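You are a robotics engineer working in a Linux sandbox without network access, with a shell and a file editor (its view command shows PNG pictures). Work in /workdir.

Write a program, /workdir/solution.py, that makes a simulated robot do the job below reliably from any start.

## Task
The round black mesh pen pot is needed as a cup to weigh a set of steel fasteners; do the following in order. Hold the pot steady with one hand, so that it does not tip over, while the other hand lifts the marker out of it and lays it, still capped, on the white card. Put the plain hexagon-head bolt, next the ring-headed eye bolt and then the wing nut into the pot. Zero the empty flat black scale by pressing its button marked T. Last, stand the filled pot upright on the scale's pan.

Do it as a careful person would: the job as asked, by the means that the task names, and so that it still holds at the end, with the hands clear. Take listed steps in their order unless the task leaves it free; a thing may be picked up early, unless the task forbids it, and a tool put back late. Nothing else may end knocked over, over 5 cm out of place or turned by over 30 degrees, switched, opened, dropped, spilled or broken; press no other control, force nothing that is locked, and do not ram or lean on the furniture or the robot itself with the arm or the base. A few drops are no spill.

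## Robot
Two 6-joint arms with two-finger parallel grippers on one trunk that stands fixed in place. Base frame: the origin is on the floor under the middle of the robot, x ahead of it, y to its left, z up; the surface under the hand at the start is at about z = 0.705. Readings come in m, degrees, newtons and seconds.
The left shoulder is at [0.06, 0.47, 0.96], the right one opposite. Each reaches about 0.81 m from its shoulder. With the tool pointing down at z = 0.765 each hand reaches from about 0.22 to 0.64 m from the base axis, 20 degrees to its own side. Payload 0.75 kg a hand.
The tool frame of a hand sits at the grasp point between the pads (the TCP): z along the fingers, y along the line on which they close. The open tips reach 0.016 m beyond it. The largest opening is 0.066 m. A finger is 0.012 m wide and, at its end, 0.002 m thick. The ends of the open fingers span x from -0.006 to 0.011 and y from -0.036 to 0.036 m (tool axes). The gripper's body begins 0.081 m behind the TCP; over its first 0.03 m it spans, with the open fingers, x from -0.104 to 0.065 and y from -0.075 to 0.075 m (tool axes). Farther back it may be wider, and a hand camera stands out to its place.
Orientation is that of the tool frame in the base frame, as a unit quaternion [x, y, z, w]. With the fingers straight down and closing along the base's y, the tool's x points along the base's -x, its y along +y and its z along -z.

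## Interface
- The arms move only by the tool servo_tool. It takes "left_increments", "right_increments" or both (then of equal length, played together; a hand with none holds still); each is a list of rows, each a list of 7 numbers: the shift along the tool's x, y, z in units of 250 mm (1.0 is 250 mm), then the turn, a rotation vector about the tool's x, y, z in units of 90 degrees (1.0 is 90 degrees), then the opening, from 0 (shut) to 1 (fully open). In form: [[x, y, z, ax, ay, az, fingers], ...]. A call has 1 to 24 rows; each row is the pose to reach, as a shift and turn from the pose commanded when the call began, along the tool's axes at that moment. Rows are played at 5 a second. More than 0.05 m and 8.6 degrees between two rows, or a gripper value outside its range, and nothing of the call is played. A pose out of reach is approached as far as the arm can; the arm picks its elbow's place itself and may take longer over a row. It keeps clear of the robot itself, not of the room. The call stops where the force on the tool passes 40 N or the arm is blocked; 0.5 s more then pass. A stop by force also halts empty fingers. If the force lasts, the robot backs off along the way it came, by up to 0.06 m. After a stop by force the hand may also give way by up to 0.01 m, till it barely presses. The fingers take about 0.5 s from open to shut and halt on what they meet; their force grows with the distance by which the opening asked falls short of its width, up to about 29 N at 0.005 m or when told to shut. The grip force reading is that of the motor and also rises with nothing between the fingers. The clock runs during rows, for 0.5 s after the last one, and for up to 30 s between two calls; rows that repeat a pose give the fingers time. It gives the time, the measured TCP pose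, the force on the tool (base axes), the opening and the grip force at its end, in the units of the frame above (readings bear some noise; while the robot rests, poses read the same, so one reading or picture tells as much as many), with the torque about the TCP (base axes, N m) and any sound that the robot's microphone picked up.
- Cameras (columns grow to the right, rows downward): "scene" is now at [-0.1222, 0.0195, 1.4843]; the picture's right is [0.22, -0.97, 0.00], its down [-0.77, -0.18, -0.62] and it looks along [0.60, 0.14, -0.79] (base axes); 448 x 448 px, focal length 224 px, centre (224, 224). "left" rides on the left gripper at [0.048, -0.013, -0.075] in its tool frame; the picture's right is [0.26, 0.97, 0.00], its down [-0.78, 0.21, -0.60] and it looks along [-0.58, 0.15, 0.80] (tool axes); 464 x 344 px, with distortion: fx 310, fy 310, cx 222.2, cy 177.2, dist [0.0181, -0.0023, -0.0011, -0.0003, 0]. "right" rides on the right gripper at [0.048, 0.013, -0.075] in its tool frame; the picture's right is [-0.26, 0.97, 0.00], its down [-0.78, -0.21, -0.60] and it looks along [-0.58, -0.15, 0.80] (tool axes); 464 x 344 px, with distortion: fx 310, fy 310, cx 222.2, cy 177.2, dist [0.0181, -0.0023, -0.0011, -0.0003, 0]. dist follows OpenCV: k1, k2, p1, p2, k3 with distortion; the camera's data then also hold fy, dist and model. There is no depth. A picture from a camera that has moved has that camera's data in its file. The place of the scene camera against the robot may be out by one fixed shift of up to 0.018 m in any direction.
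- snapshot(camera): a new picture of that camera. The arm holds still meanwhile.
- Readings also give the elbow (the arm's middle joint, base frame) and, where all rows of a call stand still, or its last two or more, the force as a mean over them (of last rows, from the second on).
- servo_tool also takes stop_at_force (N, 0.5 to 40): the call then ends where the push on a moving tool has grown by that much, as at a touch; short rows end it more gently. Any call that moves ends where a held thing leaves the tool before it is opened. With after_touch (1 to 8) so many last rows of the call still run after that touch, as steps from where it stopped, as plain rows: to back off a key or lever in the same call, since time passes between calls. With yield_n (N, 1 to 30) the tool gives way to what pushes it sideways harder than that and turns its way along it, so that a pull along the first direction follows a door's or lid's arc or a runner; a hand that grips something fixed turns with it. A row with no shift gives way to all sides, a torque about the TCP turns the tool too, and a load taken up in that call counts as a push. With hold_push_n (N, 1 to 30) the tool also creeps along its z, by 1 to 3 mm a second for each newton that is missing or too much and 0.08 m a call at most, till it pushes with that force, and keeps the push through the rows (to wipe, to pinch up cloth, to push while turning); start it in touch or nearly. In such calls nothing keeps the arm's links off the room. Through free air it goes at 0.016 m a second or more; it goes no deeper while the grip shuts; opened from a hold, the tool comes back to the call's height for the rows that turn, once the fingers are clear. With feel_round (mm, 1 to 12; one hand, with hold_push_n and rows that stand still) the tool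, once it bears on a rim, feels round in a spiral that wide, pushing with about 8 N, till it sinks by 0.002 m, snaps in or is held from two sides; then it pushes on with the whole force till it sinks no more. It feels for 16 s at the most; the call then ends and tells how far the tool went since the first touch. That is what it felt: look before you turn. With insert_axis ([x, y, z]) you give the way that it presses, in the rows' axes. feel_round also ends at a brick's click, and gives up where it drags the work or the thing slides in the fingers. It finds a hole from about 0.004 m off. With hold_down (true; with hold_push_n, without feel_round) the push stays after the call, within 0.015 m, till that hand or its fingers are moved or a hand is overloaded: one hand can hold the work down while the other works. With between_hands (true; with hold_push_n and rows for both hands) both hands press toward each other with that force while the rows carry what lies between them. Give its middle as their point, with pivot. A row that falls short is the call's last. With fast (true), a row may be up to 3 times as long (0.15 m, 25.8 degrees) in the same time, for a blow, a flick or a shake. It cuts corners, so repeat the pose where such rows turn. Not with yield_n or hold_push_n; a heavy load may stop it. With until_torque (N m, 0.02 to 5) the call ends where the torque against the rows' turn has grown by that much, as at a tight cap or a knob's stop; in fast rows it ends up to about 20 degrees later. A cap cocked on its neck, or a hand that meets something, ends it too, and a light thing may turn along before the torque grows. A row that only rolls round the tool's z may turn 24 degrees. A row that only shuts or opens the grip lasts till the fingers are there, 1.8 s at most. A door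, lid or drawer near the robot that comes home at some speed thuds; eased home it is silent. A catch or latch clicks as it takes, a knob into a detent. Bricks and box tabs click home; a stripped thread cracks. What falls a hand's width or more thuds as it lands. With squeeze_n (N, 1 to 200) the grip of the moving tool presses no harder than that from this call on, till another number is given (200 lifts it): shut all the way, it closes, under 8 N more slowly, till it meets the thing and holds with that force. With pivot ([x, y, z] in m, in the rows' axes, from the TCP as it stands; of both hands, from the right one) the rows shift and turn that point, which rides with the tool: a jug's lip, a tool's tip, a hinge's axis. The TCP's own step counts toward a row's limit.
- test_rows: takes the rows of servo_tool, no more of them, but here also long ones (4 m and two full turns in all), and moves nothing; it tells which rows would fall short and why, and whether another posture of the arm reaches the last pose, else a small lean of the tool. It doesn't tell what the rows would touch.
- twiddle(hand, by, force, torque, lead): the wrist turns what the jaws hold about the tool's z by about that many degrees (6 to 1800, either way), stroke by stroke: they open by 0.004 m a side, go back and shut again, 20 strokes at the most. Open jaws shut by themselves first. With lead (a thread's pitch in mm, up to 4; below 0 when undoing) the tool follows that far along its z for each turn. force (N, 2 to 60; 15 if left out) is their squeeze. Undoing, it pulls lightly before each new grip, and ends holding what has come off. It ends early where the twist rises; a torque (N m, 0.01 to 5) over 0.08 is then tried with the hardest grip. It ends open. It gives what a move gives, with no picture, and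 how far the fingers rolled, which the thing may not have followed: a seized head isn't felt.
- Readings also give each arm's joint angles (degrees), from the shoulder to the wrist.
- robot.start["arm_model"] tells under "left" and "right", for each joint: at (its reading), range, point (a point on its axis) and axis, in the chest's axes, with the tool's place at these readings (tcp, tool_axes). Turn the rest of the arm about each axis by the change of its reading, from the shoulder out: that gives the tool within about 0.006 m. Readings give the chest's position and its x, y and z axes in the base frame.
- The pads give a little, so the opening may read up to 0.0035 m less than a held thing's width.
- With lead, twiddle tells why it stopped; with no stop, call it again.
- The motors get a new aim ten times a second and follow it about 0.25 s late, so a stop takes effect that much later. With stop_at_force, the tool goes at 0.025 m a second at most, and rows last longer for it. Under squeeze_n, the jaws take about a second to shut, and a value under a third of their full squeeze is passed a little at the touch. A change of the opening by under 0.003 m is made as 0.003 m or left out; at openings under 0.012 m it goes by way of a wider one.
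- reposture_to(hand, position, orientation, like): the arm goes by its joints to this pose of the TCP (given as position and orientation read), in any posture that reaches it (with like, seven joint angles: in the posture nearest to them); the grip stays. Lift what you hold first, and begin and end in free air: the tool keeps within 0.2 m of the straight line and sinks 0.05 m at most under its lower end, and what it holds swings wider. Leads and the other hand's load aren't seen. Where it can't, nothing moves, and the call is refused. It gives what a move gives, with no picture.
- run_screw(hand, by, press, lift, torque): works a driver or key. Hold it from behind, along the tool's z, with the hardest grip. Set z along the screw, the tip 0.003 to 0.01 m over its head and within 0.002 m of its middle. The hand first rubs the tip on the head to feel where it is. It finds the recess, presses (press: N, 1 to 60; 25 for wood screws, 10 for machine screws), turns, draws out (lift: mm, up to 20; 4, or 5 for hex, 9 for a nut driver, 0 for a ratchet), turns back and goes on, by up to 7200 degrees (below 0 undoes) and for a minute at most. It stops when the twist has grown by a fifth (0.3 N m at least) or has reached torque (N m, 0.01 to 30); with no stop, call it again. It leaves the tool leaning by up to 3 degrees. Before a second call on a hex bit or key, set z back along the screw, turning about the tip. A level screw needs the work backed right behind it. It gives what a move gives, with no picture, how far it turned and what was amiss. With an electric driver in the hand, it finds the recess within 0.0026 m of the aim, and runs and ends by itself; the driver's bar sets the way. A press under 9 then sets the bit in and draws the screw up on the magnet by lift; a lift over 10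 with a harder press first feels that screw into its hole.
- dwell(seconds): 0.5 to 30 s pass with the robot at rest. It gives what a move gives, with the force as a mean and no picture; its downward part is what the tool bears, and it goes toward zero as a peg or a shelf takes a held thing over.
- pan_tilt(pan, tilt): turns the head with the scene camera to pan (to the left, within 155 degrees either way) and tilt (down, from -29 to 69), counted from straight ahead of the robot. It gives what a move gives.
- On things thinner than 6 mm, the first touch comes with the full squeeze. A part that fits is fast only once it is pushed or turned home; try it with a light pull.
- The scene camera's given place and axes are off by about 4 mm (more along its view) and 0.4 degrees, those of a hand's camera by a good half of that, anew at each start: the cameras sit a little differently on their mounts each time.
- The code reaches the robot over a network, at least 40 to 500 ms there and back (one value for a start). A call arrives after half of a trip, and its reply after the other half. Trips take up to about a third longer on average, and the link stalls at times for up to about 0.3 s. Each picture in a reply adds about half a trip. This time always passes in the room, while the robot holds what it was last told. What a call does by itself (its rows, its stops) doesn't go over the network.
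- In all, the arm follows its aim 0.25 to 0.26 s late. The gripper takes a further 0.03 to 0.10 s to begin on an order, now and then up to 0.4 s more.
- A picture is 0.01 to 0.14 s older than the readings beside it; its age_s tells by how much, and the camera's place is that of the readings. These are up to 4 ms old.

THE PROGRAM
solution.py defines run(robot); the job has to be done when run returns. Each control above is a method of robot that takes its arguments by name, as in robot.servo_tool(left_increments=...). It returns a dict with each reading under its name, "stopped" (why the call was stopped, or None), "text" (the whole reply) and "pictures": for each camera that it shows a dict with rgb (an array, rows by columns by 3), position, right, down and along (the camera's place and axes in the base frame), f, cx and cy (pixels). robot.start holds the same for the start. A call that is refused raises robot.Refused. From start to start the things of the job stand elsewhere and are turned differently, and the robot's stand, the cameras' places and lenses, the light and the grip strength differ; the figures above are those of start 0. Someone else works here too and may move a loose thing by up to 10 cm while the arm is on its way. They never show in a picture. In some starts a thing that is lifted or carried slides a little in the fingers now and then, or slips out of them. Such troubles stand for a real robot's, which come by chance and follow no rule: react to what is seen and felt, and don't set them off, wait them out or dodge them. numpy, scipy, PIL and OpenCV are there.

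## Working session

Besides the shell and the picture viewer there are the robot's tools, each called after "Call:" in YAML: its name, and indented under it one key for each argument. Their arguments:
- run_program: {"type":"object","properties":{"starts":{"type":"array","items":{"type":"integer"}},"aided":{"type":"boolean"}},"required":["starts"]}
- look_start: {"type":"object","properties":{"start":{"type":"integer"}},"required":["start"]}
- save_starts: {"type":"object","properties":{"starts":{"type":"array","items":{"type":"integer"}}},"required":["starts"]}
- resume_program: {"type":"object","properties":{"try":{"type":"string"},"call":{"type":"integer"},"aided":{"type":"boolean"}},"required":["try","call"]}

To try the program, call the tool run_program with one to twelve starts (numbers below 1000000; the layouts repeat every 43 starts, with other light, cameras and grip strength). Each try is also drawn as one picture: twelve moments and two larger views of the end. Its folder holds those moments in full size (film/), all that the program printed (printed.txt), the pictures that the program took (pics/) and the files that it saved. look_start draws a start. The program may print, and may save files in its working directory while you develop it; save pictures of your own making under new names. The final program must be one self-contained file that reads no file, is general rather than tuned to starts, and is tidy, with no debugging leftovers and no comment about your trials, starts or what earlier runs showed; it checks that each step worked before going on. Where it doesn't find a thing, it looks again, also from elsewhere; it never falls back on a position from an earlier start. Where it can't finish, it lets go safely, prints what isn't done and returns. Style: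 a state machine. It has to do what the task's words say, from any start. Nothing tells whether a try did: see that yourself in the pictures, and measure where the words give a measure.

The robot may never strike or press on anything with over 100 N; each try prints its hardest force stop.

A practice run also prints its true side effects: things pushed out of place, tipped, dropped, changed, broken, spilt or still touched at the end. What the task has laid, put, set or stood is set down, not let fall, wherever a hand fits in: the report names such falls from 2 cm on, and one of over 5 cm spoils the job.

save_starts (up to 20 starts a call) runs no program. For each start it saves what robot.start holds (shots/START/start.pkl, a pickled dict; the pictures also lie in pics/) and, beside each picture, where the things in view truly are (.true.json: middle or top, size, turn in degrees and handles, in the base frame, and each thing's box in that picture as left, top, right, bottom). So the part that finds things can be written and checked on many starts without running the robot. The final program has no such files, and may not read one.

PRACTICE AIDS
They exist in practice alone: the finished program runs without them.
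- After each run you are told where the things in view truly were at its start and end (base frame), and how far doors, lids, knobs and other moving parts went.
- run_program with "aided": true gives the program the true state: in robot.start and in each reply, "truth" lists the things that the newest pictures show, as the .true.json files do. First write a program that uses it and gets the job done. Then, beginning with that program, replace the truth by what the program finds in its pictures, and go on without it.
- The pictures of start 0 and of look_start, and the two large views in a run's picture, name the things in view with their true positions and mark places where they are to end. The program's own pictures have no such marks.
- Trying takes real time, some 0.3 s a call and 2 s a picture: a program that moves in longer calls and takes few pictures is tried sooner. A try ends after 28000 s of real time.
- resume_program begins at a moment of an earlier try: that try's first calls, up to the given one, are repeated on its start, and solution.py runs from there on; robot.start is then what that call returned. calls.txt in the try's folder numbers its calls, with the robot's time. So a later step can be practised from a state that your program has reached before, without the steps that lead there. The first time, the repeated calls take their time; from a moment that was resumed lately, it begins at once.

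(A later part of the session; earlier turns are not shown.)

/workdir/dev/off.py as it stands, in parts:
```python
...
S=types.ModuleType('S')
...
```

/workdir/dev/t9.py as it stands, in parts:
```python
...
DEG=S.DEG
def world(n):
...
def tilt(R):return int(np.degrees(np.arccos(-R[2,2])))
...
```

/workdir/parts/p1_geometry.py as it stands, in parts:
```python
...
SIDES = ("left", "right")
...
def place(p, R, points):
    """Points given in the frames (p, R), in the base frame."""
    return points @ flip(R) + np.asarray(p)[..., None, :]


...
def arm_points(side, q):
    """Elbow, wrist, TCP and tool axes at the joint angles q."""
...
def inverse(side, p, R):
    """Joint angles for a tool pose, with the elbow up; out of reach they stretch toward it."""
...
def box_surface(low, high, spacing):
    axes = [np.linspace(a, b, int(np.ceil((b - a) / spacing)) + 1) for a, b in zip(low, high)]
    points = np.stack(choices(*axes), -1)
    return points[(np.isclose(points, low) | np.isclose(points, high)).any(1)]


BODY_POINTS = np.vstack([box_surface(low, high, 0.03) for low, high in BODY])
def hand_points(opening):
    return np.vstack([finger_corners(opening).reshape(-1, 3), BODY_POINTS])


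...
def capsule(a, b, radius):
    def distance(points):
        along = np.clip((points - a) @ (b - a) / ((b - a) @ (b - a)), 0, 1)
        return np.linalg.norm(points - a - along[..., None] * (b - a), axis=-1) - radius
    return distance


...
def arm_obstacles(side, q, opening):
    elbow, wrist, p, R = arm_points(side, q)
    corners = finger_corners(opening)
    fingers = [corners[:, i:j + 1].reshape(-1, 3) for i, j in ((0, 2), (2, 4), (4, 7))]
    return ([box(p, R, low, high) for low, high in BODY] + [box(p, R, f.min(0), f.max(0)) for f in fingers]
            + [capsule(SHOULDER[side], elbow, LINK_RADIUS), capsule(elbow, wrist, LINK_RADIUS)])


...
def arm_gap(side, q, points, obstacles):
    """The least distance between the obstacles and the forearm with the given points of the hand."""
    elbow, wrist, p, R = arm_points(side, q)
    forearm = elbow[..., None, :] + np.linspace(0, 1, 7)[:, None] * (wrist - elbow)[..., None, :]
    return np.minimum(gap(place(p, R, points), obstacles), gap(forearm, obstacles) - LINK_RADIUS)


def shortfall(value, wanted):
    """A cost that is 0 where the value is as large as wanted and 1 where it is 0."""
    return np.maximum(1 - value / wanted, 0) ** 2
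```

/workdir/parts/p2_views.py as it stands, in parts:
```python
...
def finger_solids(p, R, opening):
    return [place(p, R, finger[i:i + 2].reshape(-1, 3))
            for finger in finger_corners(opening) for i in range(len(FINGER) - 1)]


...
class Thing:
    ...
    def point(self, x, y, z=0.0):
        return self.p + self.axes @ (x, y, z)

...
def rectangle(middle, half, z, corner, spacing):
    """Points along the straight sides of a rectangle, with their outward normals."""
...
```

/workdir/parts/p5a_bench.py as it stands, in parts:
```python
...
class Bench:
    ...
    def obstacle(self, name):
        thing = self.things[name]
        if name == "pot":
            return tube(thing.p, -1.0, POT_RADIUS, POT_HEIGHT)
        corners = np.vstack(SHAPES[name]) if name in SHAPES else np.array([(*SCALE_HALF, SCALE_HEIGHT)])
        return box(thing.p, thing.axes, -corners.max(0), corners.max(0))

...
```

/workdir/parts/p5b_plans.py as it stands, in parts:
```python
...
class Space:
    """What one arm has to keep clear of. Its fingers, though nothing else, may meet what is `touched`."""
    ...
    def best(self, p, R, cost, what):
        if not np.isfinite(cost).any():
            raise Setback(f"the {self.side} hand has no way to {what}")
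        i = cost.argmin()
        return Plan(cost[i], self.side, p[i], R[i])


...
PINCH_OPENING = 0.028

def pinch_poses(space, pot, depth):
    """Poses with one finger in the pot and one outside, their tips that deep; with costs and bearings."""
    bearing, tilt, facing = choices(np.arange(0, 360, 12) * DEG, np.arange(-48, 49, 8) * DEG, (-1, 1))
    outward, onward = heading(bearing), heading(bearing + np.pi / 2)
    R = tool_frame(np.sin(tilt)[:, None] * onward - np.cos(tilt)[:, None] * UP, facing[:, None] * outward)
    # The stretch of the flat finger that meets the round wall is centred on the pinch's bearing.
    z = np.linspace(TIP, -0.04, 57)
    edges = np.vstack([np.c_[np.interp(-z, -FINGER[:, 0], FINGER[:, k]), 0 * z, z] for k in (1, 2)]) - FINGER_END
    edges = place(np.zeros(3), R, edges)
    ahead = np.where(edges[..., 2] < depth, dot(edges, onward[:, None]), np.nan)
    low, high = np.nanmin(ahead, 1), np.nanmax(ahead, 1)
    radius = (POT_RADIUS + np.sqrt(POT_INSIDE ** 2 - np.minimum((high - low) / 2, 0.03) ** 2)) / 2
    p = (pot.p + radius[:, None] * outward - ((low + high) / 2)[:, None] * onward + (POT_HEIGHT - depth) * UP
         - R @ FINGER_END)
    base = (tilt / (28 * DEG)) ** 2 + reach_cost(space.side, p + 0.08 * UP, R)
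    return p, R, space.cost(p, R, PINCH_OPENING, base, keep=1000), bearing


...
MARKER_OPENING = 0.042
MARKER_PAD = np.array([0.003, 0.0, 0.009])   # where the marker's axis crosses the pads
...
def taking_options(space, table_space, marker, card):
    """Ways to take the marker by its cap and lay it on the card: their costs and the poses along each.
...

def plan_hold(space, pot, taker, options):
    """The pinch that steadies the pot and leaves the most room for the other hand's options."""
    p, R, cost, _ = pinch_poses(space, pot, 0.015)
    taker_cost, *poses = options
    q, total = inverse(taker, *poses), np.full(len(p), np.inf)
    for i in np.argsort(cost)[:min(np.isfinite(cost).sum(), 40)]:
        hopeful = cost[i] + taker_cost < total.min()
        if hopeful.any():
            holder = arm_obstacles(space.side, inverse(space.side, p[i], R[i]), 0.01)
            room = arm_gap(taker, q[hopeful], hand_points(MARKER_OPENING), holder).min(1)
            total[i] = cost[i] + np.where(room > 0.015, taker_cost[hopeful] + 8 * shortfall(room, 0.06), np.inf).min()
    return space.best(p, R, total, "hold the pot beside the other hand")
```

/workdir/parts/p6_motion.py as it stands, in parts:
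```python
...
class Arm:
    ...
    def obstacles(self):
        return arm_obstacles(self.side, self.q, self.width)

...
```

```bash
cd /workdir; cat dev/t9.py dev/off.py dev/y1.py dev/harness.py dev/build.py; ls runs
```

```text
"""offline planner test on true layouts"""
from off import *
import time
DEG=S.DEG
def world(n):
    b,V,T=start_views(n);B=S.Bench()
    for k in NAMES:
        if NAMES[k] in T:B.things[k]=true_thing(k,T)
    a=B.things['scale'].yaw+np.pi;u=S.unit(np.r_[np.cos(a)*.407,np.sin(a)*.407,.9135]);pot=B.things['pot']
    B.marker=S.Marker(pot.p+[np.cos(a)*.04,np.sin(a)*.04,.1316],u,1)
    sc=B.things['scale'];clut=[S.box(pot.p,sc.axes,(0.01,-.42,0),(.25,-.19,.1)),S.box(pot.p,sc.axes,(.12,.18,0),(.41,.55,.035))]
    B.clutter=lambda P:np.min([c(P) for c in clut],0)
    return b,B
def tilt(R):return int(np.degrees(np.arccos(-R[2,2])))
for n in map(int,sys.argv[1:]) if sys.argv[1:] else range(43):
    b,B=world(n);pot,card,scale=[B.things[k] for k in('pot','card','scale')];t0=time.time();o=['%2d'%n]
    wall=S.tube(pot.p,S.POT_INSIDE,S.POT_RADIUS,S.POT_HEIGHT)
    def sp(side,*touch):return S.Space(side,[S.DECK]+B.obstacles(touch)+[S.table_top]*('table' not in touch),B.clutter,[S.table_top]+[B.obstacle('pot')]*('pot' in touch))
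    P=[]
    for h,t in(S.SIDES,S.SIDES[::-1]):
        try:
            opt=S.taking_options(sp(t,'marker'),sp(t,'marker','table'),B.marker,card);P.append((S.plan_hold(sp(h,'pot'),pot,t,opt),opt))
        except S.Setback as e:pass
    if P:p,opt=min(P,key=lambda x:x[0].cost);o.append('hold %s %4.1f t%2d'%(p.side[0],p.cost,tilt(p.R)))
    else:o.append('hold NONE')
    B.marker=None
    for k in S.FASTENERS:
        if k not in B.things:o.append(' '*24);continue
        best=None;f=B.things[k]
        for g in sorted([g for s in S.SIDES for g in S.grip_plans(sp(s,k,'table'),f)],key=lambda g:g.cost)[:4]:
            load=S.held_points(f,g.p,g.R)
            try:i=S.plan_insertion(sp(g.side,k,'pot'),pot,load,S.GRIPS[k].thickness+.008)
            except S.Setback:continue
            if not best or g.cost+i.cost<best[0].cost+best[1].cost:best=g,i,load
        if best:g,i,load=best;o.append('%s %3.1f t%2d r%2d %3.1f z%2d'%(g.side[0],g.cost,tilt(g.R),abs(np.degrees(np.arcsin(g.R[2,1]))),i.cost,(S.place(i.p,i.R,load)[:,2].mean()-.705)*1e3))
        else:o.append('NONE')
        del B.things[k]
    C=[]
    for s in S.SIDES:
        p,R,c,_=S.pinch_poses(sp(s,'pot'),pot,.022);k=np.isfinite(c)
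        if k.any():p2,R2,c2=S.carry_poses(sp(s,'pot'),pot,scale,p[k],R[k]);j=(c[k]+c2).argmin();C.append(((c[k]+c2)[j],s[0],tilt(R[k][j])))
    o.append('carry %.1f %s t%d'%min(C));o.append('T %.1f'%S.plan_press(sp('left','scale'),scale).cost)
    print(' | '.join(o),'%.0fs'%(time.time()-t0))
"""offline helpers: load the parts as a module, rebuild Views from logs"""
import glob,pickle,types,sys,numpy as np,cv2,json
np.set_printoptions(precision=3,suppress=True,linewidth=200)
S=types.ModuleType('S')
import linecache
for f in sorted(glob.glob('/workdir/parts/p*.py')):exec(compile(open(f).read(),f,'exec'),S.__dict__)
class FakeRobot:
    def __init__(s,start):s.start=start
def start_views(n):
    d=pickle.load(open(f'/workdir/shots/{n}/start.pkl','rb'));b=S.Body(FakeRobot(d));T={}
    for c in['scene','left','right']:
        for t in json.load(open(f'/workdir/shots/{n}/pics/000_{c}.true.json'))['things']:T.setdefault(t['name'],t)
    return b,{c:S.View(b.cameras[c],d['pictures'][c],b.arms) for c in b.cameras},T
NAMES={'scale':'parts scale','card':'test card','pot':'pen pot','bolt':'bolt','eye bolt':'eye bolt','wing nut':'wing nut'}
def tyaw(name,t):return np.radians(t['yaw']+(90 if name=='scale' else 0))
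def load(run,final=True):
    """-> body, list of (call index, View, truth so far, stack), truth"""
    L=pickle.load(open(f'/workdir/runs/{run}/log.pkl','rb'));b=S.Body(FakeRobot(L[0][2]));T={};out=[]
    E=[l[3]['errors'] for l in L if l[3] and l[3]['errors']]
    for i,(n,k,r,x) in enumerate(L):
        for t in r.get('truth',[]):T[t['name']]=t
        b.readings.update(r)
        if n=='snapshot':
            e=E[-1] if final else x['errors']
            for c,v in b.cameras.items():v.errors,v.calibrated=e[c]
            v=S.View(b.cameras[k['camera']],r['pictures'][k['camera']],b.arms);v.i=i;v.T=dict(T);v.stack=x['stack'];v.armq={s:(a.q,a.width) for s,a in b.arms.items()};out.append(v)
    return b,out,T
def true_thing(name,T):t=T[NAMES[name]];return S.Thing(name,t['centre'],tyaw(name,t))
DATA=['008_start12']+['009_start%d'%n for n in(1,2,17,24,27,28,37,42)]
def run(robot):
    body=Body(robot);none=lambda P:np.ones(P.shape[:-1])
    high=lambda P:P[...,2]-SAFE_LEVEL+0.03
    def go(arm,q,obs):
        arm.swing(plan_route(arm,q,obs+[DECK]+body.other(arm).obstacles(),none))
    def park(arm):
        sg=np.sign(SHOULDER[arm.side][1])
        go(arm,inverse(arm.side,np.array([0.3,0.44*sg,1.05]),tool_frame([0.15,0,-1],np.array([0,1.,0]))),[high])
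    for arm in body.arms.values():park(arm)
    body.call('pan_tilt',pan=0,tilt=50)
    sv=body.look('scene');sightings=[];things={}
    for name in OUTLINES:
        s=sight(sv,name)
        if s:sightings.append(s);things[name]=s.thing
    print('scene',[(s.thing.name,s.counts,np.round(s.shares,1).tolist()) for s in sightings])
    if 'scale' not in things:things['scale']=outline_guesses(sv,'scale')[0]
    if 'pot' not in things:things['pot']=outline_guesses(sv,'pot')[0]
    marks={}
    for arm in body.arms.values():
        used=[];views=[];o=[]
        for k in range(7):
            names=[n for n in('scale','pot','card') if n in things];t=things[names[k%len(names)]]
            q,_=look_postures(arm.side,t.p,[0.3,0.38],[0,20,35,45])
            q=q[(arm_gap(arm.side,q,arm.points(),[high,DECK]+body.other(arm).obstacles())>0.04)&(np.abs(q[:,3])<80*DEG)&(forward(arm.side,q)[0][:,0]<0.6)]
            if not len(q):o.append('none');continue
            novelty=np.min([travel(q,u) for u in used],0) if used else 0
            q=q[np.argmax(novelty-0.2*travel(q,arm.q))];used.append(q)
            go(arm,q,[high]);v=body.look(arm.side);views.append(v);w=''
            for name in OUTLINES:
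                s=sight(v,name,things.get(name),0.08)
                if s:sightings.append(s);things.setdefault(name,s.thing);w+=name[0]
            o.append(w)
        print(arm.side,o)
        marks[arm.side]=FingerMarks(views);park(arm)
    things,kept=calibrate(body.cameras,sightings,marks)
    for c in body.cameras.values():c.calibrated=True
    T=robot.truth;NM={'scale':'parts scale','card':'test card','pot':'pen pot'}
    print(len(kept),'of',len(sightings),{n:np.round((t.p[:2]-T[NM[n]]['centre'][:2])*1e3,1).tolist() for n,t in things.items() if NM[n] in T})
    for arm in body.arms.values():arm.command=arm.command
    for side in('left','right'):
        arm=body.arms[side]
        jobs=[]
        for name in('wing nut','bolt','eye bolt'):
            if side=='right' or name=='wing nut':
                if name in T:
                    c=np.array(T[name]['centre']);jobs+=[(c+[.05,.04,0],[0.36],[20,35]),(c,[0.2,0.24],[0,15,30,40])]
        rim=np.array(T['pen pot']['centre'])+[0,0,.049]
        jobs+=[(rim,[0.2],[0,15]),(rim,[0.2],[25]),(rim,[0.2],[35])]
        pot=tube(rim*[1,1,0]+TABLE*UP,0,.05,.14);low=lambda P:P[...,2]-TABLE-0.05
        seen=[]
        for c,d,l in jobs:
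            q,back=look_postures(side,c,d,l)
            k=arm_gap(side,q,arm.points(),[low,pot,DECK]+body.other(arm).obstacles())>0.035
            if not k.any():print('no look',side,c);continue
            q,back=q[k],back[k];cost=0.2*travel(q,arm.q)-3*back[:,2]
            if c is rim and seen:cost=cost+5*np.max(back@np.array(seen).T,1)
            i=np.argmin(cost)
            if c is rim:seen.append(back[i])
            go(arm,q[i],[low,pot]);body.look(side)
        sg=np.sign(SHOULDER[arm.side][1])
        go(arm,inverse(arm.side,np.array([0.3,0.44*sg,1.05]),tool_frame([0.15,0,-1],np.array([0,1.,0]))),[low,pot])
import pickle, sys, traceback, time
np.set_printoptions(precision=3,suppress=True,linewidth=200)
LOG=[];BODY_REF=[]
class Tap:
    def __init__(s,r):s.r=r;s.start=r.start;s.Refused=r.Refused;s.truth={};LOG.append(('start',{},r.start,None));s.note(r.start)
    def note(s,r):
        for t in r.get('truth',[]):s.truth[t['name']]=t
    def __getattr__(s,n):
        f=getattr(s.r,n)
        def g(**k):
            r=f(**k);s.note(r);fr=sys._getframe(1);st=[]
            while fr:st.append(fr.f_code.co_name);fr=fr.f_back
            b=sys._getframe(1).f_locals.get('self')
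            LOG.append((n,k,r,dict(stack=st[1:9],errors={c:(v.errors.copy(),v.calibrated) for c,v in b.cameras.items()} if isinstance(b,Body) else None)))
            return r
        return g
_run=run
def run(robot):
    global TAP
    TAP=Tap(robot);t0=time.process_time()
    try:_run(TAP)
    except Exception:print(traceback.format_exc()[-1500:])
    pickle.dump(LOG,open('log.pkl','wb'))
    print('calls',len(LOG),'pics',sum(l[0]=='snapshot' for l in LOG),'cpu',round(time.process_time()-t0),'stops',[(i,l[2]['stopped'][:40]) for i,l in enumerate(LOG) if l[2].get('stopped')])
import glob,sys
s='\n'.join(open(f).read() for f in sorted(glob.glob('/workdir/parts/p*.py')))
for extra in sys.argv[1:]: s+='\n\n'+open(f'/workdir/dev/{extra}.py').read()
open('/workdir/solution.py','w').write(s.rstrip('\n')+'\n')
compile(s,'solution','exec');print(len(s.splitlines()),'lines')
002_start1
005_start0
006_start12
006_start9
007_start9
008_start0
008_start12
009_start1
009_start17
009_start2
009_start24
009_start27
009_start28
009_start37
009_start42
```

```bash
cd /workdir/dev; cat > t10.py <<'EOF'
from off import *
import time
exec(open('t9.py').read().split("for n in map")[0].split('DEG=S.DEG')[1]);DEG=S.DEG
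for n in map(int,sys.argv[1:]):
    b,B=world(n);pot,card,scale=[B.things[k] for k in('pot','card','scale')]
    print(n,'pot',pot.p,'card',card.p,np.degrees(card.yaw).round(),'scale',scale.p,np.degrees(scale.yaw).round(),{k:B.things[k].p[:2] for k in S.FASTENERS if k in B.things})
    def sp(side,*touch):return S.Space(side,[S.DECK]+B.obstacles(touch)+[S.table_top]*('table' not in touch),B.clutter,[S.table_top]+[B.obstacle('pot')]*('pot' in touch))
    for h,t in(S.SIDES,S.SIDES[::-1]):
        p,R,c,be=S.pinch_poses(sp(h,'pot'),pot,.015);print(' holder',h,np.isfinite(c).sum(),c.min())
        try:
            opt=S.taking_options(sp(t,'marker'),sp(t,'marker','table'),B.marker,card);print(' taker',t,len(opt[0]),opt[0].min())
            print('  hold',S.plan_hold(sp(h,'pot'),pot,t,opt).cost)
        except S.Setback as e:print('  ',e)
EOF
python3 t10.py 0 1 2 12 27
```

```text
0 pot [0.45  0.05  0.705] card [0.244 0.064 0.705] -74.0 scale [0.42  0.28  0.705] 0.0 {'bolt': array([ 0.324, -0.207]), 'eye bolt': array([ 0.39 , -0.109]), 'wing nut': array([0.51 , 0.132])}
 holder left 108 0.0
 taker right 49 1.5630313544239613
  hold 10.84707588187596
 holder right 35 0.7674393109288936
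 taker left 51 2.3762840018218774
   the right hand has no way to hold the pot beside the other hand
1 pot [0.495 0.071 0.705] card [ 0.267 -0.021  0.705] 102.0 scale [0.311 0.212 0.705] 45.0 {'bolt': array([ 0.457, -0.197]), 'eye bolt': array([ 0.425, -0.11 ]), 'wing nut': array([0.59 , 0.139])}
 holder left 168 0.0
 taker right 36 2.1884448913784946
   the left hand has no way to hold the pot beside the other hand
 holder right 0 inf
 taker left 62 1.759512196340919
   the right hand has no way to hold the pot beside the other hand
2 pot [ 0.5   -0.1    0.705] card [ 0.276 -0.151  0.705] 128.0 scale [0.47  0.13  0.705] 0.0 {'bolt': array([ 0.354, -0.318]), 'eye bolt': array([ 0.536, -0.202]), 'wing nut': array([ 0.674, -0.153])}
 holder left 4 4.608719108504394
 taker right 92 1.0334993630388691
   the left hand has no way to hold the pot beside the other hand
 holder right 105 0.0
 taker left 31 4.754918481639772
   the right hand has no way to hold the pot beside the other hand
12 pot [ 0.45  -0.15   0.705] card [0.245 0.005 0.705] 76.0 scale [0.42  0.08  0.705] 0.0 {'eye bolt': array([ 0.437, -0.262]), 'wing nut': array([ 0.604, -0.107])}
 holder left 0 inf
 taker right 55 2.956768025645471
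   the left hand has no way to hold the pot beside the other hand
 holder right 288 0.0
 taker left 21 2.9688448207176084
   the right hand has no way to hold the pot beside the other hand
27 pot [0.5   0.1   0.705] card [0.375 0.12  0.705] -62.0 scale [0.47  0.33  0.705] 0.0 {'eye bolt': array([ 0.544, -0.013]), 'wing nut': array([0.595, 0.089])}
 holder left 105 0.0
 taker right 35 2.3896229883348634
   the left hand has no way to hold the pot beside the other hand
 holder right 4 4.60871910850438
 taker left 96 1.4051280066495082
   the right hand has no way to hold the pot beside the other hand
```

View /workdir/start0/pics/000_scene.png

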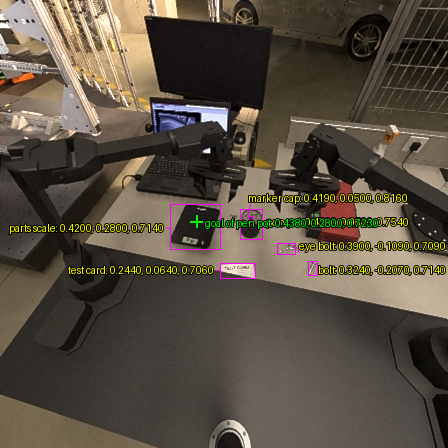

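```bash
cd /workdir; python3 - <<'EOF'
import re
f='parts/p5b_plans.py';s=open(f).read()
a=s.index('def plan_hold(')
s=s[:a]+'''def plan_hold(space, pot, taker, options):
    """The pinch that steadies the pot and leaves the most room for the other hand's options."""
    p, R, cost, _ = pinch_poses(space, pot, 0.015, 60)
    taker_cost, *poses = options
    q, total = inverse(taker, *poses), np.full(len(p), np.inf)
    tips = place(*poses, MARKER_PAD[None])[taker_cost.argmin(), 1:4, 0]
    bound = cost + 8 * shortfall(capsule(tips[0], tips[-1], 0.012)(place(p, R, BODY_POINTS)).min(-1), 0.05)
    for i in np.argsort(bound)[:np.isfinite(bound).sum()]:
        hopeful = bound[i] + taker_cost < total.min()
        if hopeful.any():
            holder = arm_obstacles(space.side, inverse(space.side, p[i], R[i]), 0.01)
            room = arm_gap(taker, q[hopeful], hand_points(MARKER_OPENING), holder).min(1)
            total[i] = cost[i] + np.where(room > 0.012, taker_cost[hopeful] + 8 * shortfall(room, 0.05), np.inf).min()
    return space.best(p, R, total, "hold the pot beside the other hand")
'''
s=s.replace('def pinch_poses(space, pot, depth):','def pinch_poses(space, pot, depth, most_tilt):').replace("np.arange(-48, 49, 8) * DEG, (-1, 1))\n    outward","np.linspace(-most_tilt, most_tilt, 13) * DEG, (-1, 1))\n    outward")
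s=s.replace("space.cost(p, R, PINCH_OPENING, base, keep=1000), bearing","space.cost(p, R, PINCH_OPENING, base, keep=1000), bearing")
open(f,'w').write(s)
EOF
cd dev; sed -i 's/pot,.015)/pot,.015,60)/' t10.py; sed -i 's/pot,.022)/pot,.022,48)/' t9.py; time python3 t10.py 0 1 2 12 27
```

```text
0 pot [0.45  0.05  0.705] card [0.244 0.064 0.705] -74.0 scale [0.42  0.28  0.705] 0.0 {'bolt': array([ 0.324, -0.207]), 'eye bolt': array([ 0.39 , -0.109]), 'wing nut': array([0.51 , 0.132])}
 holder left 105 0.0
 taker right 49 1.5630313544239613
  hold 8.281246121940054
 holder right 35 0.8442247464524872
 taker left 51 2.3762840018218774
  hold 12.807619116795124
1 pot [0.495 0.071 0.705] card [ 0.267 -0.021  0.705] 102.0 scale [0.311 0.212 0.705] 45.0 {'bolt': array([ 0.457, -0.197]), 'eye bolt': array([ 0.425, -0.11 ]), 'wing nut': array([0.59 , 0.139])}
 holder left 152 0.0
 taker right 36 2.1884448913784946
  hold 5.941742344256602
 holder right 0 inf
 taker left 62 1.759512196340919
   the right hand has no way to hold the pot beside the other hand
2 pot [ 0.5   -0.1    0.705] card [ 0.276 -0.151  0.705] 128.0 scale [0.47  0.13  0.705] 0.0 {'bolt': array([ 0.354, -0.318]), 'eye bolt': array([ 0.536, -0.202]), 'wing nut': array([ 0.674, -0.153])}
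 holder left 2 4.684989301573643
 taker right 92 1.0334993630388691
   the left hand has no way to hold the pot beside the other hand
 holder right 96 0.0
 taker left 31 4.754918481639772
  hold 11.595264965445288
12 pot [ 0.45  -0.15   0.705] card [0.245 0.005 0.705] 76.0 scale [0.42  0.08  0.705] 0.0 {'eye bolt': array([ 0.437, -0.262]), 'wing nut': array([ 0.604, -0.107])}
 holder left 0 inf
 taker right 55 2.956768025645471
   the left hand has no way to hold the pot beside the other hand
 holder right 257 0.0
 taker left 21 2.9688448207176084
  hold 10.2760419796157
27 pot [0.5   0.1   0.705] card [0.375 0.12  0.705] -62.0 scale [0.47  0.33  0.705] 0.0 {'eye bolt': array([ 0.544, -0.013]), 'wing nut': array([0.595, 0.089])}
 holder left 96 0.0
 taker right 35 2.3896229883348634
  hold 9.229969472140429
 holder right 2 4.684989301573636
 taker left 96 1.4051280066495082
   the right hand has no way to hold the pot beside the other hand
real	0m3.695s
user	0m3.692s
sys	0m0.187s
```

```bash
cd /workdir/dev; cat > draw.py <<'EOF'
from off import *
def hand_solids(side,p,R,op):
    q=S.inverse(side,p,R);e,w,p,R=S.arm_points(side,q)
    return S.finger_solids(p,R,op)+[S.place(p,R,S.box_surface(l,h,1)) for l,h in S.BODY]+[S.rod(e,w,.03)]
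def scene_solids(B):
    o=[]
    for k,t in B.things.items():
        if k=='pot':o.append(S.rod(t.p,t.p+S.POT_HEIGHT*S.UP,.04,20))
        elif k=='scale':o.append(S.place(t.p,t.axes,S.box_surface((-.11,-.085,0),(.11,.085,.018),1)))
        elif k=='card':o.append(S.place(t.p,t.axes,S.box_surface((-.0635,-.038,0),(.0635,.038,.002),1)))
        else:o+=[S.place(t.p,t.axes,s) for s in S.SHAPES[k]]
    if B.marker:o.append(S.rod(B.marker.top,B.marker.point(.136),.009))
    return o
def draw(groups,c,sc=800,W=380):
    """top view, view from the robot, view from the right"""
    ims=[]
    for ax in(np.array([[0,-1,0],[-1,0,0.]]),np.array([[0,-1,0],[0,0,-1.]]),np.array([[1,0,0],[0,0,-1.]])):
        im=np.full((W,W,3),255,np.uint8)
        for sol,col in groups:
            for s in sol:cv2.polylines(im,[cv2.convexHull(np.round((s-c)@ax.T*sc+W/2).astype(np.int32))],True,col,1,cv2.LINE_AA)
        cv2.rectangle(im,(0,0),(W-1,W-1),(0,0,0));ims.append(im)
    return np.hstack(ims)
EOF
cat > t11.py <<'EOF'
from draw import *
exec(open('t9.py').read().split("for n in map")[0].split('DEG=S.DEG')[1]);DEG=S.DEG
rows=[]
for n in map(int,sys.argv[1:]):
    b,B=world(n);pot,card,scale=[B.things[k] for k in('pot','card','scale')]
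    def sp(side,*touch):return S.Space(side,[S.DECK]+B.obstacles(touch)+[S.table_top]*('table' not in touch),B.clutter,[S.table_top]+[B.obstacle('pot')]*('pot' in touch))
    P=[]
    for h,t in(S.SIDES,S.SIDES[::-1]):
        try:
            opt=S.taking_options(sp(t,'marker'),sp(t,'marker','table'),B.marker,card);P.append((S.plan_hold(sp(h,'pot'),pot,t,opt),opt,t))
        except S.Setback as e:pass
    p,opt,t=min(P,key=lambda x:x[0].cost)
    room=S.arm_gap(t,S.inverse(t,*opt[1:]),S.hand_points(.042),S.arm_obstacles(p.side,S.inverse(p.side,p.p,p.R),.01))
    k=np.argmin(opt[0]+8*S.shortfall(room.min(1),.05));print(n,p.side,'total %.1f taker %.1f'%(p.cost,opt[0][k]),'rooms',room[k]*1e3,'tilt',tilt(p.R),tilt(opt[2][k,1]))
    rows.append(draw([(scene_solids(B),(0,0,0)),(hand_solids(p.side,p.p,p.R,.01),(255,0,0)),(hand_solids(t,opt[1][k,1],opt[2][k,1],.042),(0,0,255)),(hand_solids(t,opt[1][k,5],opt[2][k,5],.02),(0,180,0))],pot.p+[-.06,0,.15],650))
cv2.imwrite('s.png',np.vstack(rows))
EOF
python3 t11.py 0 2 12
```

```text
0 left total 8.3 taker 2.6 rooms [54.122 16.39  18.943 50.707 80.569 87.579] tilt 39 72
2 right total 11.6 taker 5.7 rooms [ 54.122  16.39   18.943  50.707 103.4    98.783] tilt 39 72
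12 right total 10.3 taker 5.2 rooms [ 43.451  17.175  12.108  40.608 172.319 186.423] tilt 19 81
```

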